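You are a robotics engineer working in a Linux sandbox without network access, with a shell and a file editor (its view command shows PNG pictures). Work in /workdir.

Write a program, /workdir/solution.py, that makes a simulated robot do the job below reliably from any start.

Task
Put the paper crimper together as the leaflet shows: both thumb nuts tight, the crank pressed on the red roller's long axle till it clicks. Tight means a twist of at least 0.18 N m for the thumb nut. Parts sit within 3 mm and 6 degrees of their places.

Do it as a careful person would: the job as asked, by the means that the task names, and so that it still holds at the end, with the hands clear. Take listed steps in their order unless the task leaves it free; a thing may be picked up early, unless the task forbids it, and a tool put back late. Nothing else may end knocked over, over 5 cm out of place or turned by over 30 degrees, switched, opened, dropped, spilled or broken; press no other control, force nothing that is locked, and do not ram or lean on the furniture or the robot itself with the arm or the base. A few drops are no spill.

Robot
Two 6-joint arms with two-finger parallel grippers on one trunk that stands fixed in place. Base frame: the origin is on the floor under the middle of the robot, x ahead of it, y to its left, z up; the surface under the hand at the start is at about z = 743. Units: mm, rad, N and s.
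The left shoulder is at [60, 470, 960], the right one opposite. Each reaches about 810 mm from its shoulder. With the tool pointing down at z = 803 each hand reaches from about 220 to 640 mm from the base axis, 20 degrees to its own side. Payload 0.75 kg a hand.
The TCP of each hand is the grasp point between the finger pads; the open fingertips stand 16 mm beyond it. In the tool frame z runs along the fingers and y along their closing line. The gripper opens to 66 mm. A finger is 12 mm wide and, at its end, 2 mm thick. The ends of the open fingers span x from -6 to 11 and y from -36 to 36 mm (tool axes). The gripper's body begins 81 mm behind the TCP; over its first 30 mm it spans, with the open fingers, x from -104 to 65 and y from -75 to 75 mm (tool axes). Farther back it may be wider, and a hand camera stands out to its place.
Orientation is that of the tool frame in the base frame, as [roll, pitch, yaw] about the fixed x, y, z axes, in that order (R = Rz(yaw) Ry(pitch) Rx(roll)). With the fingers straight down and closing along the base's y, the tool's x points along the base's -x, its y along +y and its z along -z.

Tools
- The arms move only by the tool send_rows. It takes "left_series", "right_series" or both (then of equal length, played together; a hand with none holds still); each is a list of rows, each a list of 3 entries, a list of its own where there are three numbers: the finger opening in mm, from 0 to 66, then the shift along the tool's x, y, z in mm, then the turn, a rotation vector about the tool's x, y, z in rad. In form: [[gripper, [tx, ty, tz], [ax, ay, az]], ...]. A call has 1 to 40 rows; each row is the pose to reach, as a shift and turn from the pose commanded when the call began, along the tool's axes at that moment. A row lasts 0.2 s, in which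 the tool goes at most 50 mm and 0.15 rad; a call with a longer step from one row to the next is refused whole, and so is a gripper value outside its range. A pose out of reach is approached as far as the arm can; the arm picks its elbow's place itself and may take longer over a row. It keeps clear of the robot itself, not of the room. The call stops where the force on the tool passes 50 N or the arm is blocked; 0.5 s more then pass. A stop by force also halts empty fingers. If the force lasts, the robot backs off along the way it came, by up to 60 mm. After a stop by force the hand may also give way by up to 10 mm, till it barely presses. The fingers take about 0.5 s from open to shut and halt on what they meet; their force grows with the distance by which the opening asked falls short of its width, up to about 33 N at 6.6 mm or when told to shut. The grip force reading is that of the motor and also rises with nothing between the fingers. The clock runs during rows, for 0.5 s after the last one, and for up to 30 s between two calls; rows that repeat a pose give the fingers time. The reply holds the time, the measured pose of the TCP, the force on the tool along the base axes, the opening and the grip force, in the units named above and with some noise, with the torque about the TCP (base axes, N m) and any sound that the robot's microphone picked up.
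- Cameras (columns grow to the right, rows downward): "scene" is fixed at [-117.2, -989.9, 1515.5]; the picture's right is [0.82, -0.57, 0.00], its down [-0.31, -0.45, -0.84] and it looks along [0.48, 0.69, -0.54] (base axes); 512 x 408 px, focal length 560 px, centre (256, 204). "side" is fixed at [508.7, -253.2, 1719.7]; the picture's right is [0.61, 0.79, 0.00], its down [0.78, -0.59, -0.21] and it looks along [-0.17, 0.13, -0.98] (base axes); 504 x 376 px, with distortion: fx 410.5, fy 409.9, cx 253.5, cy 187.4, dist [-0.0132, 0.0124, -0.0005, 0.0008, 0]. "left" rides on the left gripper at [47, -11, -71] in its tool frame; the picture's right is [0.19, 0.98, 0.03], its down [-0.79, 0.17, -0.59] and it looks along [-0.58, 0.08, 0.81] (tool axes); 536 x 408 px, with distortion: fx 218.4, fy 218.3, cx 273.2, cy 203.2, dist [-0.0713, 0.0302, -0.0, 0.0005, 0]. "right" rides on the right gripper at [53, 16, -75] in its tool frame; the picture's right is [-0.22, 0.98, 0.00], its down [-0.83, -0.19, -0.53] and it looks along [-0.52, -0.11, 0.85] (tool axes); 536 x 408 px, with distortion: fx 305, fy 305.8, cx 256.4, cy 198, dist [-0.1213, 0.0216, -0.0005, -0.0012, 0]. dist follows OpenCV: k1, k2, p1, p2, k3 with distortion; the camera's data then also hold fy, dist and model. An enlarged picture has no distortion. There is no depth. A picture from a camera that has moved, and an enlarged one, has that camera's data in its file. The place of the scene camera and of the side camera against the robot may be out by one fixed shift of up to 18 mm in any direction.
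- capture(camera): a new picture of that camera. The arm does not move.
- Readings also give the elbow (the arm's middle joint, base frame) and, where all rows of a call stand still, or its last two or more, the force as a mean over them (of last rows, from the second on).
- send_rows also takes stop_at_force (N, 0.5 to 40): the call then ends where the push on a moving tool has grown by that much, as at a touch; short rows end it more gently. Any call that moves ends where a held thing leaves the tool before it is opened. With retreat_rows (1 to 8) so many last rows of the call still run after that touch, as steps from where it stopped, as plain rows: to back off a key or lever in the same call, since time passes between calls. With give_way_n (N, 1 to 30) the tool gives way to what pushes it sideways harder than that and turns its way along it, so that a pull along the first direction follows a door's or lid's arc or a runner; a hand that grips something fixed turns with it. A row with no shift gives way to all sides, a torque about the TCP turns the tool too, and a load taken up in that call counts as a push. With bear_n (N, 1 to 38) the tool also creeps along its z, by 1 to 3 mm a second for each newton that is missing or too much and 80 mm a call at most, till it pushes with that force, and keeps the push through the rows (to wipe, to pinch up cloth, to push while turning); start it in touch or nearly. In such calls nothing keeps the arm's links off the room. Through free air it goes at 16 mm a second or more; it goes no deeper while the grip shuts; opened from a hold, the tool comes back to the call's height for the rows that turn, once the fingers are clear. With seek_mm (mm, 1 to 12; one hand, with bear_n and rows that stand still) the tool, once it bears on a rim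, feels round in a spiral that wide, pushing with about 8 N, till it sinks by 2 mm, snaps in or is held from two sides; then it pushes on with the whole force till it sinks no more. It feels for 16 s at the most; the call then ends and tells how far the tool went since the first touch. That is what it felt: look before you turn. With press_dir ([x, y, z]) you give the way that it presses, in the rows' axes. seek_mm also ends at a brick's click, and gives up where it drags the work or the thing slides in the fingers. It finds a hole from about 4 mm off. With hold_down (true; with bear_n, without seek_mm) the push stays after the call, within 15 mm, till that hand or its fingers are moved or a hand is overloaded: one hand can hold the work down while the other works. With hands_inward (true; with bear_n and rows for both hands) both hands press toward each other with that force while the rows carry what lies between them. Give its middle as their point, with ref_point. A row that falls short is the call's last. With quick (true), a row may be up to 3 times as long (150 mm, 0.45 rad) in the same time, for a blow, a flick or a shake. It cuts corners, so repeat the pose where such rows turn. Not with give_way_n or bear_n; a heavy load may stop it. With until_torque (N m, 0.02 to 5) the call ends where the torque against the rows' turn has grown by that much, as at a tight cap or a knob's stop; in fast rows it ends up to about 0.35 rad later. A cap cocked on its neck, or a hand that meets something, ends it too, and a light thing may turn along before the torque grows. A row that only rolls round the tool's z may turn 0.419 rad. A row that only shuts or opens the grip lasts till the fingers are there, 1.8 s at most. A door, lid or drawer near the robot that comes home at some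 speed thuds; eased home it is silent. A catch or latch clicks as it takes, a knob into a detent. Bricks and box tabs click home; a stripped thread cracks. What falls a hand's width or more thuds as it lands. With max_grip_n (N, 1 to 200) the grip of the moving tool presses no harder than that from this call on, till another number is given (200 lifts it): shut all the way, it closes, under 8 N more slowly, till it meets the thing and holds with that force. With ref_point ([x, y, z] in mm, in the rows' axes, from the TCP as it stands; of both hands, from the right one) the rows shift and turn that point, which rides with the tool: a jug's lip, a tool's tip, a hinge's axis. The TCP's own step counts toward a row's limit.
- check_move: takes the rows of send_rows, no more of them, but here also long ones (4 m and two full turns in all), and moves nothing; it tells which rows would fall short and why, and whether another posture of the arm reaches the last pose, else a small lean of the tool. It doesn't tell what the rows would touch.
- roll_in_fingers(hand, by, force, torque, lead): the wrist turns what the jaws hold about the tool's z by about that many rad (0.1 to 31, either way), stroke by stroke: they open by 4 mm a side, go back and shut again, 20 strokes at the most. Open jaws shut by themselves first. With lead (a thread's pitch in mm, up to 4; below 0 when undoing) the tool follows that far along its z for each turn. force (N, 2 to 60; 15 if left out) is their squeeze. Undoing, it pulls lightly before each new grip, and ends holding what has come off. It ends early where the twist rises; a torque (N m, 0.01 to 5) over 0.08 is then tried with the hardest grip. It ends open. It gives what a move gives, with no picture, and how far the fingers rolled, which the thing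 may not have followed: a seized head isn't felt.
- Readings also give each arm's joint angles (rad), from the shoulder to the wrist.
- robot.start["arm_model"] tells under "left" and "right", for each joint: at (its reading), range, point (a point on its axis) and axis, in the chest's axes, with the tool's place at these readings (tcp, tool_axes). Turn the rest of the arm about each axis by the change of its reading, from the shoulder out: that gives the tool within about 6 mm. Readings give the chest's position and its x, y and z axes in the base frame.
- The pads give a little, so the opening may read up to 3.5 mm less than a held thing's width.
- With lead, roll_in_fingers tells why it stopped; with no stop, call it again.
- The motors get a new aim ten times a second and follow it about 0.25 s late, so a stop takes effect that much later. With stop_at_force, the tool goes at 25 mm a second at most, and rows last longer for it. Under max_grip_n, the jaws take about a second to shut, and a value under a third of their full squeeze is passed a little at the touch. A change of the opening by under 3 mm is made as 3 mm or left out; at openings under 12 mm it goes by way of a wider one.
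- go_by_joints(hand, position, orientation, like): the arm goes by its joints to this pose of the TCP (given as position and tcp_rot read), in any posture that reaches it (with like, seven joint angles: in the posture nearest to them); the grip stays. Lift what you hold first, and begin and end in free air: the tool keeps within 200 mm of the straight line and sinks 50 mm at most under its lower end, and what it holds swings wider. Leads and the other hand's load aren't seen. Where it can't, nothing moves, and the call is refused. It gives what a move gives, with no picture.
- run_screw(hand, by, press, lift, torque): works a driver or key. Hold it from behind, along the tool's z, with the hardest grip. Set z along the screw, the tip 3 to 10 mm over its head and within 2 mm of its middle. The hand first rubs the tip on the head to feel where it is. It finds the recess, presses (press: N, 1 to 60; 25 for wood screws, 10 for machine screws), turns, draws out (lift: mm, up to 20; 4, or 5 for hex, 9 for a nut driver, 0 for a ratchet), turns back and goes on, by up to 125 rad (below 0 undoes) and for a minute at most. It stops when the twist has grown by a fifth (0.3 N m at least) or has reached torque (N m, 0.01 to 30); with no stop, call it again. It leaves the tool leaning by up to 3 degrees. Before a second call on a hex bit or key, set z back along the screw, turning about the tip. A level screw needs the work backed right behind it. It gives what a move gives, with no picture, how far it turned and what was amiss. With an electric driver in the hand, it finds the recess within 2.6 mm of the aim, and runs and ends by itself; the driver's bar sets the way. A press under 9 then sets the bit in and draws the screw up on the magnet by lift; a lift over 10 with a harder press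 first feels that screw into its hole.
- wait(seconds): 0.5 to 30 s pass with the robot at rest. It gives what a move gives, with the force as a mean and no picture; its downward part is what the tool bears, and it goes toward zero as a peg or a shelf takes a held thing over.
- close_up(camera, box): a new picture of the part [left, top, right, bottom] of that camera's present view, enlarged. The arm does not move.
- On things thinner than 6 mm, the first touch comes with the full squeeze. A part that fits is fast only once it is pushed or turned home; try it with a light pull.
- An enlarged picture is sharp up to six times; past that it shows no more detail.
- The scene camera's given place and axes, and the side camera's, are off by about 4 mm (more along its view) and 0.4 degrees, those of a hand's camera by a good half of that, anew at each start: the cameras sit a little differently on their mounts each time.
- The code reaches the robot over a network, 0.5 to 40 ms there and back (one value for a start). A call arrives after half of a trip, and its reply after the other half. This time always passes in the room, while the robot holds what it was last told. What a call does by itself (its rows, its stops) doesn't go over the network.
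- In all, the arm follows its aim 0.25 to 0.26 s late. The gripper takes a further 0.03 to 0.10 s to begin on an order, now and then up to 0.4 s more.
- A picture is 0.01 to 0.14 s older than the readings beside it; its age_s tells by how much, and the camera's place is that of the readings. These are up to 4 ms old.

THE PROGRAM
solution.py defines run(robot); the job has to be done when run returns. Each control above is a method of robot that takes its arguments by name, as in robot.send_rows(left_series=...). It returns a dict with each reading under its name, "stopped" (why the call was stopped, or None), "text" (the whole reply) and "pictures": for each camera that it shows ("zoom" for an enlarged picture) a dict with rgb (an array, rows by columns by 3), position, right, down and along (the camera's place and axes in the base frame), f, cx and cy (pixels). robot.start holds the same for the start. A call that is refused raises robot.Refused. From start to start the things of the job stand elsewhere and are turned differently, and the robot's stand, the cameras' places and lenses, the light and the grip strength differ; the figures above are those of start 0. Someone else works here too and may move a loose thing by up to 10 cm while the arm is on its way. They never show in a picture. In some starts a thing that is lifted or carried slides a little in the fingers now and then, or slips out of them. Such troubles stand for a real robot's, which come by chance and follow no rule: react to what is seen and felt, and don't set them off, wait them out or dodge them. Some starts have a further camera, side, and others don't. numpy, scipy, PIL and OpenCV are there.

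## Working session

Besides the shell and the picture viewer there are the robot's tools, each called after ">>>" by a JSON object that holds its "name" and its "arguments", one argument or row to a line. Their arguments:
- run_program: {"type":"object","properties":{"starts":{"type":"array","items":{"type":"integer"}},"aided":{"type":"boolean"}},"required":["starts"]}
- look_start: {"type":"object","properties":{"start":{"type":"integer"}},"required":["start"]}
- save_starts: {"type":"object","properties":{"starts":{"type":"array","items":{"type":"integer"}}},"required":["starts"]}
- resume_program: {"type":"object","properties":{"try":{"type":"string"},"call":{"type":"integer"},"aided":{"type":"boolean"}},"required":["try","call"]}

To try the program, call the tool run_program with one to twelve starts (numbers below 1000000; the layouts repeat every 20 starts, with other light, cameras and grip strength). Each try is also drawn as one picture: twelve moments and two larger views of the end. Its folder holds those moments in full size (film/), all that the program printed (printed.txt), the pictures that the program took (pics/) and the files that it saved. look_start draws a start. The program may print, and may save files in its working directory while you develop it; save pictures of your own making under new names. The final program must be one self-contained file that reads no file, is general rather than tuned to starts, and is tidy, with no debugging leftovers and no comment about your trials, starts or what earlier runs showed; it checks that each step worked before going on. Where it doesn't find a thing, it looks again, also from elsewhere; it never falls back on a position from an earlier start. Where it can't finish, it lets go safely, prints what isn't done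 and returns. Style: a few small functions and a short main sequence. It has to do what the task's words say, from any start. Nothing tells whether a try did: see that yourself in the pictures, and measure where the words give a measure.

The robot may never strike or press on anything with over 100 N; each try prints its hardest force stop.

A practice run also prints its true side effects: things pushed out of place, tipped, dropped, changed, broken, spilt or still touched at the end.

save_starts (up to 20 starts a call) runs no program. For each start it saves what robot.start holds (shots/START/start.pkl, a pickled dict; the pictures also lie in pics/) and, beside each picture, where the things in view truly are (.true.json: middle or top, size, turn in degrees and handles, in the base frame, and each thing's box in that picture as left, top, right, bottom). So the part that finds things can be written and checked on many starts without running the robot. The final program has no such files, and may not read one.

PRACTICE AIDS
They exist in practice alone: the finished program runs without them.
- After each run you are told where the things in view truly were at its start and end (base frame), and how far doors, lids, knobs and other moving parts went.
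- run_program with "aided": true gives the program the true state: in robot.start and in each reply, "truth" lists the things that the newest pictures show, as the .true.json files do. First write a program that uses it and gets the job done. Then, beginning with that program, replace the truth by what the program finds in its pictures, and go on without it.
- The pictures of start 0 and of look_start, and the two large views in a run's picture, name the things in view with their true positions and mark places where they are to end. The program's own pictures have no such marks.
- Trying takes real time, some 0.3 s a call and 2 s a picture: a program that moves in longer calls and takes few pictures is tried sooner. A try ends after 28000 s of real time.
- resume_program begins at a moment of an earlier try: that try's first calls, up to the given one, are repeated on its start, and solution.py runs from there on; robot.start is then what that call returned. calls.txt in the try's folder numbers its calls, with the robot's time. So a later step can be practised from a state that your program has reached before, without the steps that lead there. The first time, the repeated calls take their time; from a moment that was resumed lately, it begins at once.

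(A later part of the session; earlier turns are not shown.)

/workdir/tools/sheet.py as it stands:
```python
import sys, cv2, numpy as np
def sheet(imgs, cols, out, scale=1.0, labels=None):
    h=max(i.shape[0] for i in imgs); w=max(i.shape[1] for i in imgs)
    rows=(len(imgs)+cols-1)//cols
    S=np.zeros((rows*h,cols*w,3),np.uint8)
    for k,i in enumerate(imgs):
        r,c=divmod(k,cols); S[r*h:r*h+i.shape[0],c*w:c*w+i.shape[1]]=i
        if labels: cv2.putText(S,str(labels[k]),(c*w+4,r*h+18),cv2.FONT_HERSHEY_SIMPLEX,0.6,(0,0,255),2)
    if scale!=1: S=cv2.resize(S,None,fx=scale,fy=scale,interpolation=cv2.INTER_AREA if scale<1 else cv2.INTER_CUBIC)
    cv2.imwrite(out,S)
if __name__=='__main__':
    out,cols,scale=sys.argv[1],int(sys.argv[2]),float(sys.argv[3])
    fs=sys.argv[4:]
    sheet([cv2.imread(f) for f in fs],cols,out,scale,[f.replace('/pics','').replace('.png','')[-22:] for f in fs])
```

View /workdir/view/a.png

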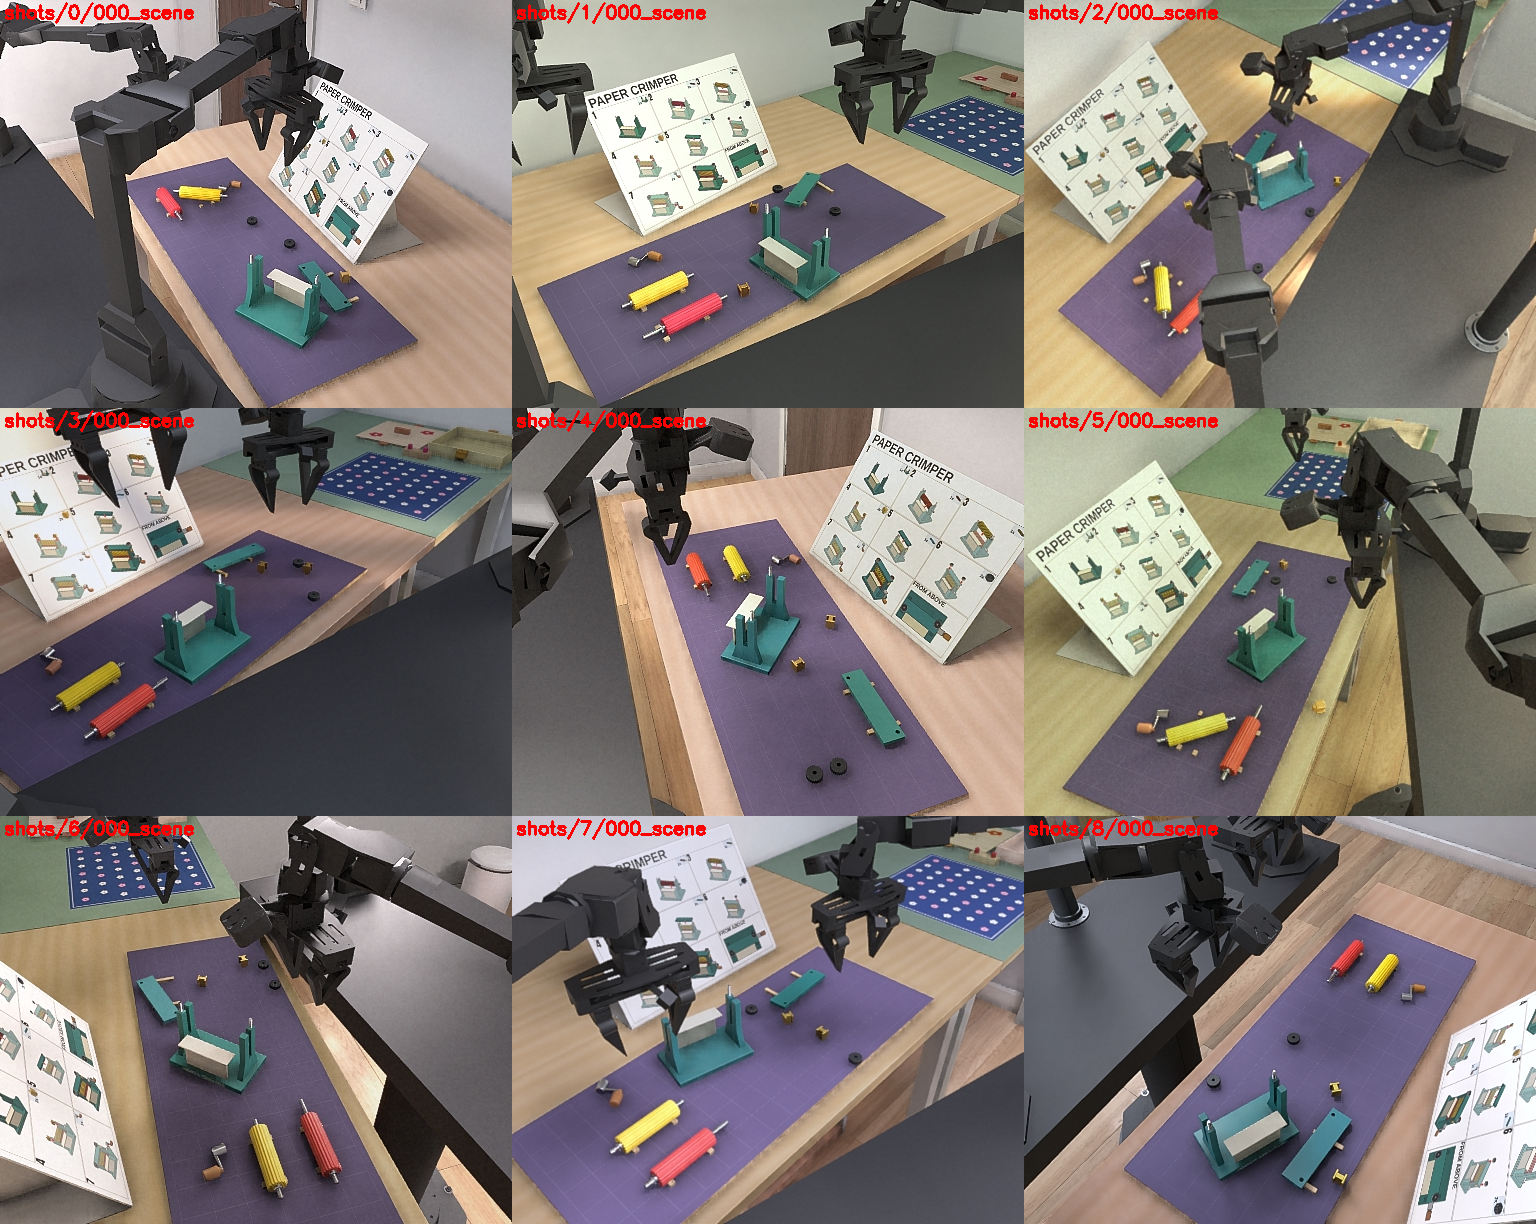

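View /workdir/view/b.png

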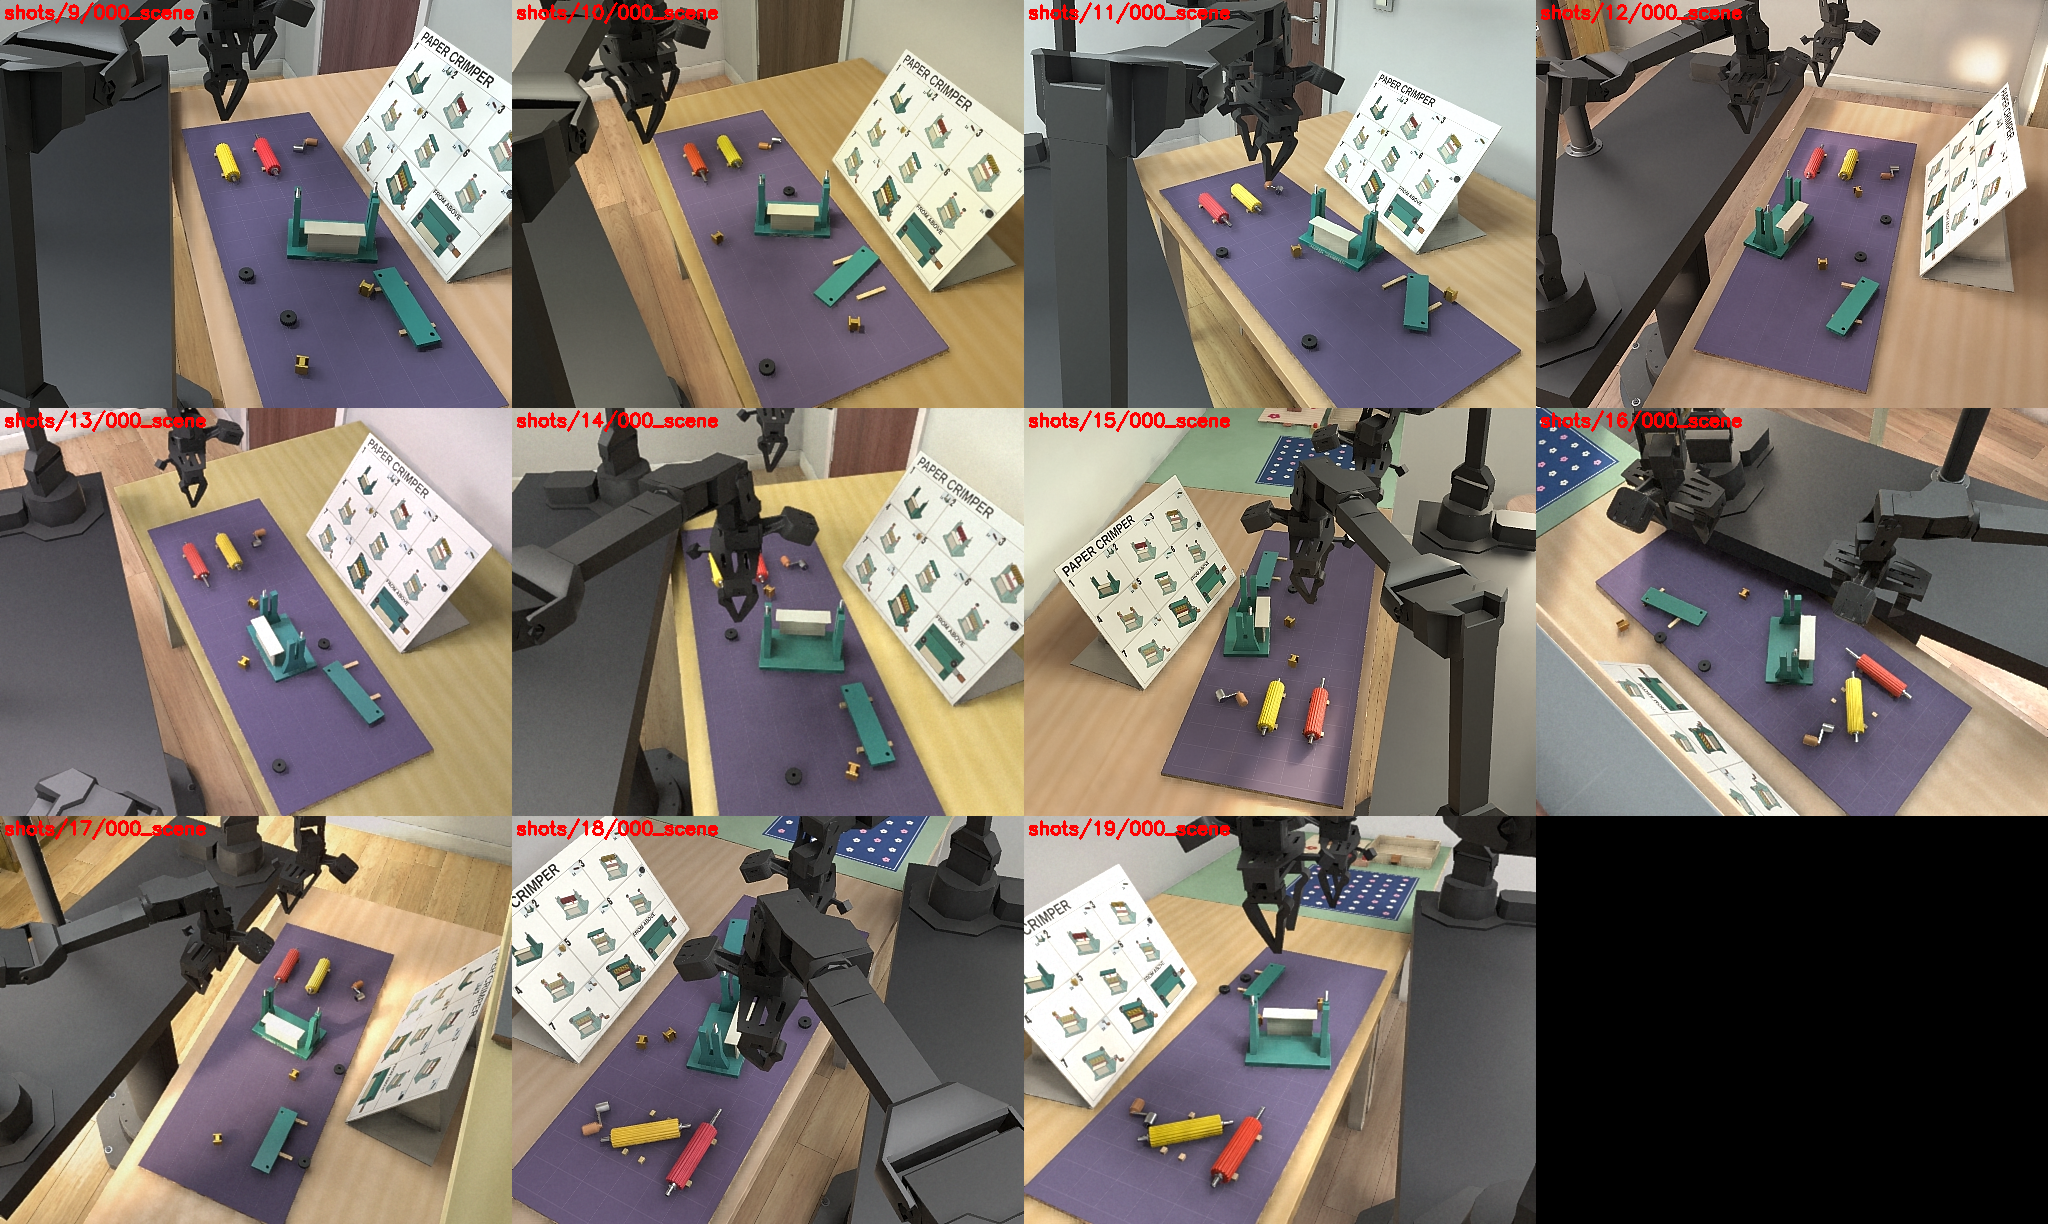

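```bash
cd /workdir && cat > solution.py <<'E'
import numpy as np, cv2, json
def run(robot):
    s=robot.start
    print(json.dumps(s.get('truth'),default=str)[:3000])
    r=robot.capture(camera='scene')
    print(r.keys()); print(r['text'])
    T=r['truth']
    things=T['things'] if isinstance(T,dict) else T
    for t in things:
        if 'board' in t['name']: continue
        l,tp,rr,b=t['box']; cx,cy=(l+rr)/2,(tp+b)/2; h=max(rr-l,b-tp)*0.6+4; h=max(h,34)
        box=[max(0,cx-h*1.25),max(0,cy-h),min(512,cx+h*1.25),min(408,cy+h)]
        z=robot.close_up(camera='scene',box=[int(v) for v in box])
        print(t['name'],z['text'],{k:(v if k!='rgb' else v.shape) for k,v in z['pictures']['zoom'].items()})
    if abs(s['left_position'][0]-436.8)<1:
        for box in ([60,45,280,240],[70,70,160,140],[120,60,210,130],[170,50,260,120],[85,125,175,195],[135,110,225,180],[185,95,275,165],[110,170,200,240],[160,145,250,215],[195,125,285,195]):
            robot.close_up(camera='scene',box=box)
E
python3 - <<'E'
import json,glob,pickle,numpy as np
for s in range(20):
    T={}
    for f in glob.glob(f'shots/{s}/pics/*.true.json'):
        for t in json.load(open(f))['things']:
            T[(t['name'],tuple(t['centre']))]=t
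    print(s,' | '.join(f"{T[k]['name'].split()[0][:3]}{T[k]['name'].split()[-1][:2]} {int(T[k]['centre'][0])},{int(T[k]['centre'][1])} {int(T[k]['yaw'])}/{T[k]['tilt']}" for k in sorted(T) if 'leaflet' not in k[0]))
E
```

```text
0 beabl 438,-292 -23/0 | beabl 556,-370 -26/0 | crifr 386,-377 109/0 | hancr 559,76 37/90 | purbo 446,-148 -97/0 | redro 386,82 1/90 | thunu 517,-86 -68/0 | thunu 536,-208 166/0 | topbr 503,-364 80/0 | yelro 473,81 46/90
1 beabl 356,146 -97/0 | beabl 578,14 -130/0 | crifr 373,33 -165/0 | hancr 525,273 -54/90 | purbo 460,57 -81/0 | redro 344,256 -108/90 | thunu 490,-142 -146/0 | thunu 632,-76 44/0 | topbr 600,-127 128/0 | yelro 425,278 8/90
2 beabl 237,-268 114/0 | beabl 541,-27 -132/0 | crifr 368,-196 56/0 | hancr 537,182 141/90 | purbo 427,-32 -100/0 | redro 379,205 -3/90 | thunu 260,-153 -111/0 | thunu 300,47 -45/0 | topbr 471,-264 91/0 | yelro 467,199 33/90
3 beabl 454,-239 -59/0 | beabl 516,-163 123/0 | crifr 362,81 104/0 | hancr 487,311 -148/90 | purbo 440,62 -75/0 | redro 303,250 21/90 | thunu 369,-182 125/0 | thunu 490,-243 105/0 | topbr 593,-142 91/0 | yelro 383,280 14/90
4 beabl 461,-88 12/0 | beabl 561,-1 61/0 | crifr 424,5 -133/0 | hancr 555,225 24/90 | purbo 445,11 -89/0 | redro 356,230 7/90 | thunu 407,-294 -144/0 | thunu 445,-293 -79/0 | topbr 544,-207 -89/0 | yelro 442,241 0/90
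5 beabl 332,29 -123/90 | beabl 453,-399 -36/0 | crifr 449,-101 59/0 | hancr 626,106 92/90 | purbo 487,-104 -104/0 | redro 456,128 -8/90 | thunu 326,-360 -70/0 | thunu 465,-337 172/0 | topbr 526,-337 -104/0 | yelro 541,116 51/90
6 beabl 271,-367 85/0 | beabl 381,-338 148/0 | crifr 433,-115 126/0 | hancr 518,84 90/90 | purbo 406,-114 -99/0 | redro 355,117 -3/90 | thunu 232,-343 53/0 | thunu 240,-267 -179/0 | topbr 484,-325 96/0 | yelro 442,113 -10/90
7 beabl 449,-179 -170/0 | beabl 522,-150 -101/0 | crifr 525,29 91/0 | hancr 523,211 -128/90 | purbo 475,-35 -75/0 | redro 338,153 20/90 | thunu 366,-192 -155/0 | thunu 590,-108 -47/0 | topbr 595,-228 109/0 | yelro 418,184 14/90
8 beabl 506,-51 132/0 | beabl 589,-196 -179/0 | crifr 414,-206 65/0 | hancr 537,262 109/90 | purbo 448,43 -92/0 | redro 367,272 8/90 | thunu 302,-151 -99/0 | thunu 379,16 57/0 | topbr 533,-165 84/0 | yelro 456,279 0/90
9 beabl 349,-300 73/0 | beabl 477,-177 -39/0 | crifr 453,-51 -12/0 | hancr 470,252 70/90 | purbo 405,-7 -83/0 | redro 377,222 19/90 | thunu 294,-115 127/0 | thunu 346,-213 -124/0 | topbr 528,-214 -83/0 | yelro 292,202 22/90
10 beabl 370,-83 -168/0 | beabl 482,-375 144/0 | crifr 532,-105 -34/0 | hancr 628,154 -134/90 | purbo 490,-62 -97/0 | redro 433,169 -1/90 | thunu 320,-367 112/0 | thunu 571,-29 -48/0 | topbr 539,-284 16/6 | yelro 520,167 -7/90
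11 beabl 440,-4 174/0 | beabl 645,-230 -69/0 | crifr 541,-9 -64/0 | hancr 499,268 148/90 | purbo 452,6 -80/0 | redro 329,211 13/90 | thunu 299,55 -62/0 | thunu 363,-229 89/0 | topbr 584,-215 51/5 | yelro 413,235 10/90
12 beabl 445,-128 20/0 | beabl 459,141 121/0 | crifr 320,-46 80/0 | hancr 518,255 -73/90 | purbo 420,15 -88/0 | redro 323,237 79/90 | thunu 516,-76 -56/0 | thunu 544,64 -54/0 | topbr 533,-217 76/0 | yelro 411,250 2/90Traceback (most recent call last):
  File "<stdin>", line 7, in <module>
  File "<stdin>", line 7, in <genexpr>
KeyError: 'yaw'
```

>>> {"name": "run_program", "arguments": {
  "starts": [1,4,9],
  "aided": true
}}

```text
start 1: the program crashed; ended at 0 s after 1 calls; force stops 0; side effects: none; picture: runs/002_start1/film.png
truly, at the start (base frame, mm): crimper frame middle [373.0, 33.0, 803.0], turned -165.0 degrees; red fluted roller middle [344.0, 256.0, 754.0], turned -108.0 degrees; yellow fluted roller middle [425.0, 278.0, 754.0], turned 8.0 degrees; bearing block middle [578.0, 14.0, 751.0], turned -130.0 degrees; bearing block middle [356.0, 146.0, 751.0], turned -97.0 degrees; top bridge middle [600.0, -127.0, 751.0], turned 128.0 degrees; thumb nut middle [490.0, -142.0, 746.0], turned -146.0 degrees; thumb nut middle [632.0, -76.0, 746.0], turned 44.0 degrees; hand crank middle [525.0, 273.0, 748.0], turned -54.0 degrees; purple project board middle [460.0, 57.0, 739.0], turned -81.0 degrees
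truly, at the end (base frame, mm): crimper frame middle [373.0, 33.0, 803.0], turned -165.0 degrees; red fluted roller middle [344.0, 256.0, 754.0], turned -108.0 degrees; yellow fluted roller middle [425.0, 278.0, 754.0], turned 8.0 degrees; bearing block middle [578.0, 14.0, 751.0], turned -130.0 degrees; bearing block middle [356.0, 146.0, 751.0], turned -97.0 degrees; top bridge middle [600.0, -127.0, 751.0], turned 128.0 degrees; thumb nut middle [490.0, -142.0, 746.0], turned -146.0 degrees; thumb nut middle [632.0, -76.0, 746.0], turned 44.0 degrees; hand crank middle [525.0, 273.0, 748.0], turned -54.0 degrees; purple project board middle [460.0, 57.0, 739.0], turned -81.0 degrees
[{"name": "crimper frame", "centre": [373.0, 33.0, 803.0], "size": [149.0, 93.0, 125.0], "yaw": -165.0, "tilt": 0, "foot_top_z": [740.0, 865.0]}, {"name": "red fluted roller", "centre": [344.0, 256.0, 754.0], "size": [28.0, 28.0, 157.0], "yaw": -108.0, "tilt": 90, "foot_top_z": [740.0, 768.0]}, {"name": "yellow fluted roller", "centre": [425.0, 278.0, 754.0], "size": [28.0, 28.0, 139.0], "yaw": 8.0, "tilt": 90, "foot_top_z": [740.0, 768.0]}, {"name": "bearing block", "centre": [578.0, 14.0, 751.0], "size": [18.0, 17.0, 23.0], "yaw": -130.0, "tilt": 0, "foot_top_z": [740.0, 763.0]}, {"name": "bearing block", "centre": [356.0, 146.0, 751.0], "size": [18.0, 17.0, 23.0], "yaw": -97.0, "tilt": 0, "foot_top_z": [740.0, 763.0]}, {"name": "top bridge", "centre": [600.0, -127.0, 751.0], "size": [145.0, 37.0, 7.0], "yaw": 128.0, "tilt": 0, "foot_top_z": [747.0, 755.0]}, {"name": "thumb nut", "centre": [490.0, -142.0, 746.0], "size": [24.0, 24.0, 13.0], "yaw": -146.0, "tilt": 0, "foot_top_z": [740.0, 753.0]}, {"name": "thumb nut", "centre": [632.0, -76.0, 746.0], "size": [24.0, 24.0, 13.0], "yaw":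 44.0, "tilt": 0, "foot_top_z": [740.0, 753.0]}, {"name": "hand crank", "centre": [525.0, 273.0, 748.0], "size": [48.0, 17.0, 47.0], "yaw": -54.0, "tilt": 90, "foot_top_z": [740.0, 757.0]}, {"name": "purple project board", "centre": [460.0, 57.0, 739.0], "size": [783.0, 308.0, 16.0], "yaw": -81.0, "tilt": 0, "foot_top_z": [731.0, 747.0]}]
dict_keys(['stopped', 'text', 'taken', 'truth', 'pictures'])
taken
Traceback (most recent call last):
  File "solution.py", line 11, in run
    l,tp,rr,b=t['box']; cx,cy=(l+rr)/2,(tp+b)/2; h=max(rr-l,b-tp)*0.6+4; h=max(h,34)
              ~^^^^^^^
KeyError: 'box'

start 4: the program crashed; ended at 0 s after 1 calls; force stops 0; side effects: none; picture: runs/002_start4/film.png
truly, at the start (base frame, mm): crimper frame middle [424.0, 5.0, 805.0], turned -133.0 degrees; red fluted roller middle [356.0, 230.0, 755.0], turned 7.0 degrees; yellow fluted roller middle [442.0, 241.0, 755.0], turned 0.0 degrees; bearing block middle [461.0, -88.0, 753.0], turned 12.0 degrees; bearing block middle [561.0, -1.0, 753.0], turned 61.0 degrees; top bridge middle [544.0, -207.0, 752.0], turned -89.0 degrees; thumb nut middle [445.0, -293.0, 747.0], turned -79.0 degrees; thumb nut middle [407.0, -294.0, 747.0], turned -144.0 degrees; hand crank middle [555.0, 225.0, 749.0], turned 24.0 degrees; purple project board middle [445.0, 11.0, 740.0], turned -89.0 degrees
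truly, at the end (base frame, mm): crimper frame middle [424.0, 5.0, 805.0], turned -133.0 degrees; red fluted roller middle [356.0, 230.0, 755.0], turned 7.0 degrees; yellow fluted roller middle [442.0, 241.0, 755.0], turned 0.0 degrees; bearing block middle [461.0, -88.0, 753.0], turned 12.0 degrees; bearing block middle [561.0, -1.0, 753.0], turned 61.0 degrees; top bridge middle [544.0, -207.0, 752.0], turned -89.0 degrees; thumb nut middle [445.0, -293.0, 747.0], turned -79.0 degrees; thumb nut middle [407.0, -294.0, 747.0], turned -144.0 degrees; hand crank middle [555.0, 225.0, 749.0], turned 24.0 degrees; purple project board middle [445.0, 11.0, 740.0], turned -89.0 degrees
[{"name": "crimper frame", "centre": [424.0, 5.0, 805.0], "size": [153.0, 96.0, 129.0], "yaw": -133.0, "tilt": 0, "foot_top_z": [741.0, 869.0]}, {"name": "red fluted roller", "centre": [356.0, 230.0, 755.0], "size": [29.0, 29.0, 161.0], "yaw": 7.0, "tilt": 90, "foot_top_z": [741.0, 770.0]}, {"name": "yellow fluted roller", "centre": [442.0, 241.0, 755.0], "size": [29.0, 29.0, 143.0], "yaw": 0.0, "tilt": 90, "foot_top_z": [741.0, 770.0]}, {"name": "bearing block", "centre": [461.0, -88.0, 753.0], "size": [18.0, 17.0, 23.0], "yaw": 12.0, "tilt": 0, "foot_top_z": [741.0, 764.0]}, {"name": "bearing block", "centre": [561.0, -1.0, 753.0], "size": [18.0, 17.0, 23.0], "yaw": 61.0, "tilt": 0, "foot_top_z": [741.0, 764.0]}, {"name": "top bridge", "centre": [544.0, -207.0, 752.0], "size": [149.0, 38.0, 8.0], "yaw": -89.0, "tilt": 0, "foot_top_z": [748.0, 756.0]}, {"name": "thumb nut", "centre": [445.0, -293.0, 747.0], "size": [25.0, 25.0, 13.0], "yaw": -79.0, "tilt": 0, "foot_top_z": [741.0, 754.0]}, {"name": "thumb nut", "centre": [407.0, -294.0, 747.0], "size": [25.0, 25.0, 13.0], "yaw": -144.0, "tilt":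 0, "foot_top_z": [741.0, 754.0]}, {"name": "hand crank", "centre": [555.0, 225.0, 749.0], "size": [50.0, 17.0, 48.0], "yaw": 24.0, "tilt": 90, "foot_top_z": [741.0, 758.0]}, {"name": "purple project board", "centre": [445.0, 11.0, 740.0], "size": [803.0, 316.0, 16.0], "yaw": -89.0, "tilt": 0, "foot_top_z": [732.0, 748.0]}]
dict_keys(['stopped', 'text', 'taken', 'truth', 'pictures'])
taken
Traceback (most recent call last):
  File "solution.py", line 11, in run
    l,tp,rr,b=t['box']; cx,cy=(l+rr)/2,(tp+b)/2; h=max(rr-l,b-tp)*0.6+4; h=max(h,34)
              ~^^^^^^^
KeyError: 'box'

start 9: the program crashed; ended at 0 s after 1 calls; force stops 0; side effects: none; picture: runs/002_start9/film.png
truly, at the start (base frame, mm): crimper frame middle [453.0, -51.0, 815.0], turned -12.0 degrees; red fluted roller middle [377.0, 222.0, 765.0], turned 19.0 degrees; yellow fluted roller middle [292.0, 202.0, 765.0], turned 22.0 degrees; bearing block middle [349.0, -300.0, 762.0], turned 73.0 degrees; bearing block middle [477.0, -177.0, 762.0], turned -39.0 degrees; top bridge middle [528.0, -214.0, 762.0], turned -83.0 degrees; thumb nut middle [294.0, -115.0, 757.0], turned 127.0 degrees; thumb nut middle [346.0, -213.0, 757.0], turned -124.0 degrees; hand crank middle [470.0, 252.0, 759.0], turned 70.0 degrees; purple project board middle [405.0, -7.0, 750.0], turned -83.0 degrees; crimper leaflet middle [682.0, 58.0, 874.0], turned -81.0 degrees
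truly, at the end (base frame, mm): crimper frame middle [453.0, -51.0, 815.0], turned -12.0 degrees; red fluted roller middle [377.0, 222.0, 765.0], turned 19.0 degrees; yellow fluted roller middle [292.0, 202.0, 765.0], turned 22.0 degrees; bearing block middle [349.0, -300.0, 762.0], turned 73.0 degrees; bearing block middle [477.0, -177.0, 762.0], turned -39.0 degrees; top bridge middle [528.0, -214.0, 762.0], turned -83.0 degrees; thumb nut middle [294.0, -115.0, 757.0], turned 127.0 degrees; thumb nut middle [346.0, -213.0, 757.0], turned -124.0 degrees; hand crank middle [470.0, 252.0, 759.0], turned 70.0 degrees; purple project board middle [405.0, -7.0, 750.0], turned -83.0 degrees; crimper leaflet middle [682.0, 58.0, 874.0], turned -81.0 degrees
[{"name": "crimper frame", "centre": [453.0, -51.0, 815.0], "size": [154.0, 96.0, 129.0], "yaw": -12.0, "tilt": 0, "foot_top_z": [750.0, 879.0]}, {"name": "red fluted roller", "centre": [377.0, 222.0, 765.0], "size": [29.0, 29.0, 162.0], "yaw": 19.0, "tilt": 90, "foot_top_z": [750.0, 779.0]}, {"name": "yellow fluted roller", "centre": [292.0, 202.0, 765.0], "size": [29.0, 29.0, 143.0], "yaw": 22.0, "tilt": 90, "foot_top_z": [750.0, 779.0]}, {"name": "bearing block", "centre": [349.0, -300.0, 762.0], "size": [18.0, 17.0, 24.0], "yaw": 73.0, "tilt": 0, "foot_top_z": [750.0, 774.0]}, {"name": "bearing block", "centre": [477.0, -177.0, 762.0], "size": [18.0, 17.0, 24.0], "yaw": -39.0, "tilt": 0, "foot_top_z": [750.0, 774.0]}, {"name": "top bridge", "centre": [528.0, -214.0, 762.0], "size": [150.0, 38.0, 8.0], "yaw": -83.0, "tilt": 0, "foot_top_z": [758.0, 765.0]}, {"name": "thumb nut", "centre": [294.0, -115.0, 757.0], "size": [25.0, 25.0, 13.0], "yaw": 127.0, "tilt": 0, "foot_top_z": [750.0, 764.0]}, {"name": "thumb nut",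 "centre": [346.0, -213.0, 757.0], "size": [25.0, 25.0, 13.0], "yaw": -124.0, "tilt": 0, "foot_top_z": [750.0, 764.0]}, {"name": "hand crank", "centre": [470.0, 252.0, 759.0], "size": [50.0, 17.0, 48.0], "yaw": 70.0, "tilt": 90, "foot_top_z": [750.0, 768.0]}, {"name": "purple project board", "centre": [405.0, -7.0, 750.0], "size": [807.0, 317.0, 16.0], "yaw": -83.0, "tilt": 0, "foot_top_z": [741.0, 758.0]}, {"name": "crimper leaflet", "centre": [682.0, 58.0, 874.0], "size": [420.0, 193.0, 265.0], "yaw": -81.0, "tilt": 0, "foot_top_z": [741.0, 1007.0]}]
dict_keys(['stopped', 'text', 'taken', 'truth', 'pictures'])
taken
Traceback (most recent call last):
  File "solution.py", line 11, in run
    l,tp,rr,b=t['box']; cx,cy=(l+rr)/2,(tp+b)/2; h=max(rr-l,b-tp)*0.6+4; h=max(h,34)
              ~^^^^^^^
KeyError: 'box'
```

```bash
cd /workdir && cat > solution.py <<'E'
import numpy as np, cv2, json
def run(robot):
    s=robot.start
    r=robot.capture(camera='scene')
    p=r['pictures']['scene']
    for t in r['truth']:
        if 'board' in t['name'] or 'leaflet' in t['name']: continue
        d=np.array(t['centre'])-p['position']; z=d@p['along']
        cx=p['cx']+p['f']*(d@p['right'])/z; cy=p['cy']+p['f']*(d@p['down'])/z
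        h=max(max(t['size'])*p['f']/z*0.55,30)
        box=[max(0,cx-h*1.25),max(0,cy-h),min(512,cx+h*1.25),min(408,cy+h)]
        z=robot.close_up(camera='scene',box=[int(v) for v in box])
    print(t['name'],z['text'],{k:(v if k!='rgb' else v.shape) for k,v in z['pictures']['zoom'].items()})
    if abs(s['left_position'][0]-436.8)<1:
        for box in ([60,45,280,240],[70,80,160,150],[125,65,215,135],[175,50,265,120],[85,125,175,195],[140,110,230,180],[185,95,275,165],[110,170,200,240],[155,145,245,215],[195,125,285,195]):
            robot.close_up(camera='scene',box=box)
E
```

```text
(no output)
```

>>> {"name": "run_program", "arguments": {
  "starts": [1,4,9],
  "aided": true
}}

```text
start 1: the program ran to its end; ended at 1 s after 20 calls; force stops 0; side effects: none; picture: runs/003_start1/film.png
truly, at the start (base frame, mm): crimper frame middle [373.0, 33.0, 803.0], turned -165.0 degrees; red fluted roller middle [344.0, 256.0, 754.0], turned -108.0 degrees; yellow fluted roller middle [425.0, 278.0, 754.0], turned 8.0 degrees; bearing block middle [578.0, 14.0, 751.0], turned -130.0 degrees; bearing block middle [356.0, 146.0, 751.0], turned -97.0 degrees; top bridge middle [600.0, -127.0, 751.0], turned 128.0 degrees; thumb nut middle [490.0, -142.0, 746.0], turned -146.0 degrees; thumb nut middle [632.0, -76.0, 746.0], turned 44.0 degrees; hand crank middle [525.0, 273.0, 748.0], turned -54.0 degrees; purple project board middle [460.0, 57.0, 739.0], turned -81.0 degrees
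truly, at the end (base frame, mm): crimper frame middle [373.0, 33.0, 803.0], turned -165.0 degrees; red fluted roller middle [344.0, 256.0, 754.0], turned -108.0 degrees; yellow fluted roller middle [425.0, 278.0, 754.0], turned 8.0 degrees; bearing block middle [578.0, 14.0, 751.0], turned -130.0 degrees; bearing block middle [356.0, 146.0, 751.0], turned -97.0 degrees; top bridge middle [600.0, -127.0, 751.0], turned 128.0 degrees; thumb nut middle [490.0, -142.0, 746.0], turned -146.0 degrees; thumb nut middle [632.0, -76.0, 746.0], turned 44.0 degrees; hand crank middle [525.0, 273.0, 748.0], turned -54.0 degrees; purple project board middle [460.0, 57.0, 739.0], turned -81.0 degrees
purple project board 6.80 times; it has an f, cx and cy of its own {'position': array([-228.3,  422.6, 1356.6]), 'right': array([-0.466 , -0.8848,  0.    ]), 'down': array([-0.489 ,  0.2576, -0.8334]), 'along': array([ 0.7373, -0.3884, -0.5527]), 'f': 3348.7, 'cx': 1027.8, 'cy': -149.6, 'age_s': 0.047, 'rgb': (408, 512, 3)}

start 4: the program ran to its end; ended at 0 s after 10 calls; force stops 0; side effects: none; picture: runs/003_start4/film.png
truly, at the start (base frame, mm): crimper frame middle [424.0, 5.0, 805.0], turned -133.0 degrees; red fluted roller middle [356.0, 230.0, 755.0], turned 7.0 degrees; yellow fluted roller middle [442.0, 241.0, 755.0], turned 0.0 degrees; bearing block middle [461.0, -88.0, 753.0], turned 12.0 degrees; bearing block middle [561.0, -1.0, 753.0], turned 61.0 degrees; top bridge middle [544.0, -207.0, 752.0], turned -89.0 degrees; thumb nut middle [445.0, -293.0, 747.0], turned -79.0 degrees; thumb nut middle [407.0, -294.0, 747.0], turned -144.0 degrees; hand crank middle [555.0, 225.0, 749.0], turned 24.0 degrees; purple project board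 middle [445.0, 11.0, 740.0], turned -89.0 degrees
truly, at the end (base frame, mm): crimper frame middle [424.0, 5.0, 805.0], turned -133.0 degrees; red fluted roller middle [356.0, 230.0, 755.0], turned 7.0 degrees; yellow fluted roller middle [442.0, 241.0, 755.0], turned 0.0 degrees; bearing block middle [461.0, -88.0, 753.0], turned 12.0 degrees; bearing block middle [561.0, -1.0, 753.0], turned 61.0 degrees; top bridge middle [544.0, -207.0, 752.0], turned -89.0 degrees; thumb nut middle [445.0, -293.0, 747.0], turned -79.0 degrees; thumb nut middle [407.0, -294.0, 747.0], turned -144.0 degrees; hand crank middle [555.0, 225.0, 749.0], turned 24.0 degrees; purple project board middle [445.0, 11.0, 740.0], turned -89.0 degrees
purple project board 6.80 times; it has an f, cx and cy of its own {'position': array([ 207.4, -665.3, 1415.8]), 'right': array([ 0.9468, -0.3218,  0.    ]), 'down': array([-0.2112, -0.6215, -0.7544]), 'along': array([ 0.2428,  0.7143, -0.6564]), 'f': 3515.5, 'cx': 130.2, 'cy': 584.8, 'age_s': 0.122, 'rgb': (408, 512, 3)}

start 9: the program ran to its end; ended at 0 s after 10 calls; force stops 0; side effects: none; picture: runs/003_start9/film.png
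truly, at the start (base frame, mm): crimper frame middle [453.0, -51.0, 815.0], turned -12.0 degrees; red fluted roller middle [377.0, 222.0, 765.0], turned 19.0 degrees; yellow fluted roller middle [292.0, 202.0, 765.0], turned 22.0 degrees; bearing block middle [349.0, -300.0, 762.0], turned 73.0 degrees; bearing block middle [477.0, -177.0, 762.0], turned -39.0 degrees; top bridge middle [528.0, -214.0, 762.0], turned -83.0 degrees; thumb nut middle [294.0, -115.0, 757.0], turned 127.0 degrees; thumb nut middle [346.0, -213.0, 757.0], turned -124.0 degrees; hand crank middle [470.0, 252.0, 759.0], turned 70.0 degrees; purple project board middle [405.0, -7.0, 750.0], turned -83.0 degrees; crimper leaflet middle [682.0, 58.0, 874.0], turned -81.0 degrees
truly, at the end (base frame, mm): crimper frame middle [453.0, -51.0, 815.0], turned -12.0 degrees; red fluted roller middle [377.0, 222.0, 765.0], turned 19.0 degrees; yellow fluted roller middle [292.0, 202.0, 765.0], turned 22.0 degrees; bearing block middle [349.0, -300.0, 762.0], turned 73.0 degrees; bearing block middle [477.0, -177.0, 762.0], turned -39.0 degrees; top bridge middle [528.0, -214.0, 762.0], turned -83.0 degrees; thumb nut middle [294.0, -115.0, 757.0], turned 127.0 degrees; thumb nut middle [346.0, -213.0, 757.0], turned -124.0 degrees; hand crank middle [470.0, 252.0, 759.0], turned 70.0 degrees; purple project board middle [405.0, -7.0, 750.0], turned -83.0 degrees; crimper leaflet middle [682.0, 58.0, 874.0], turned -81.0 degrees
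crimper leaflet 6.80 times; it has an f, cx and cy of its own {'position': array([ 223. , -710.1, 1394.5]), 'right': array([ 0.9902, -0.1396,  0.    ]), 'down': array([-0.088 , -0.6241, -0.7764]), 'along': array([ 0.1084,  0.7687, -0.6303]), 'f': 3621.7, 'cx': -80.6, 'cy': 605.2, 'age_s': 0.126, 'rgb': (408, 512, 3)}
```

```bash
cd /workdir && ls runs runs/003_start1 runs/003_start1/pics
```

```text
runs:
002_start1
002_start4
002_start9
003_start1
003_start4
003_start9

runs/003_start1:
calls.txt
film
film.png
pics
printed.txt
solution.py

runs/003_start1/pics:
000_left.json
000_left.png
000_right.json
000_right.png
000_scene.json
000_scene.png
000_side.json
000_side.png
001_scene.json
001_scene.png
002_zoom.json
002_zoom.png
003_zoom.json
003_zoom.png
004_zoom.json
004_zoom.png
005_zoom.json
005_zoom.png
006_zoom.json
006_zoom.png
007_zoom.json
007_zoom.png
008_zoom.json
008_zoom.png
009_zoom.json
009_zoom.png
010_zoom.json
010_zoom.png
011_zoom.json
011_zoom.png
012_zoom.json
012_zoom.png
013_zoom.json
013_zoom.png
014_zoom.json
014_zoom.png
015_zoom.json
015_zoom.png
016_zoom.json
016_zoom.png
017_zoom.json
017_zoom.png
018_zoom.json
018_zoom.png
019_zoom.json
019_zoom.png
020_zoom.json
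020_zoom.png
```

```bash
cd /workdir && python3 tools/sheet.py view/a.png 3 1 runs/003_start1/pics/0{12,13,14,15,16,17,18,19,20}_zoom.png; python3 tools/sheet.py view/b.png 3 1 runs/003_start4/pics/*_zoom.png
```

```text
(no output)
```

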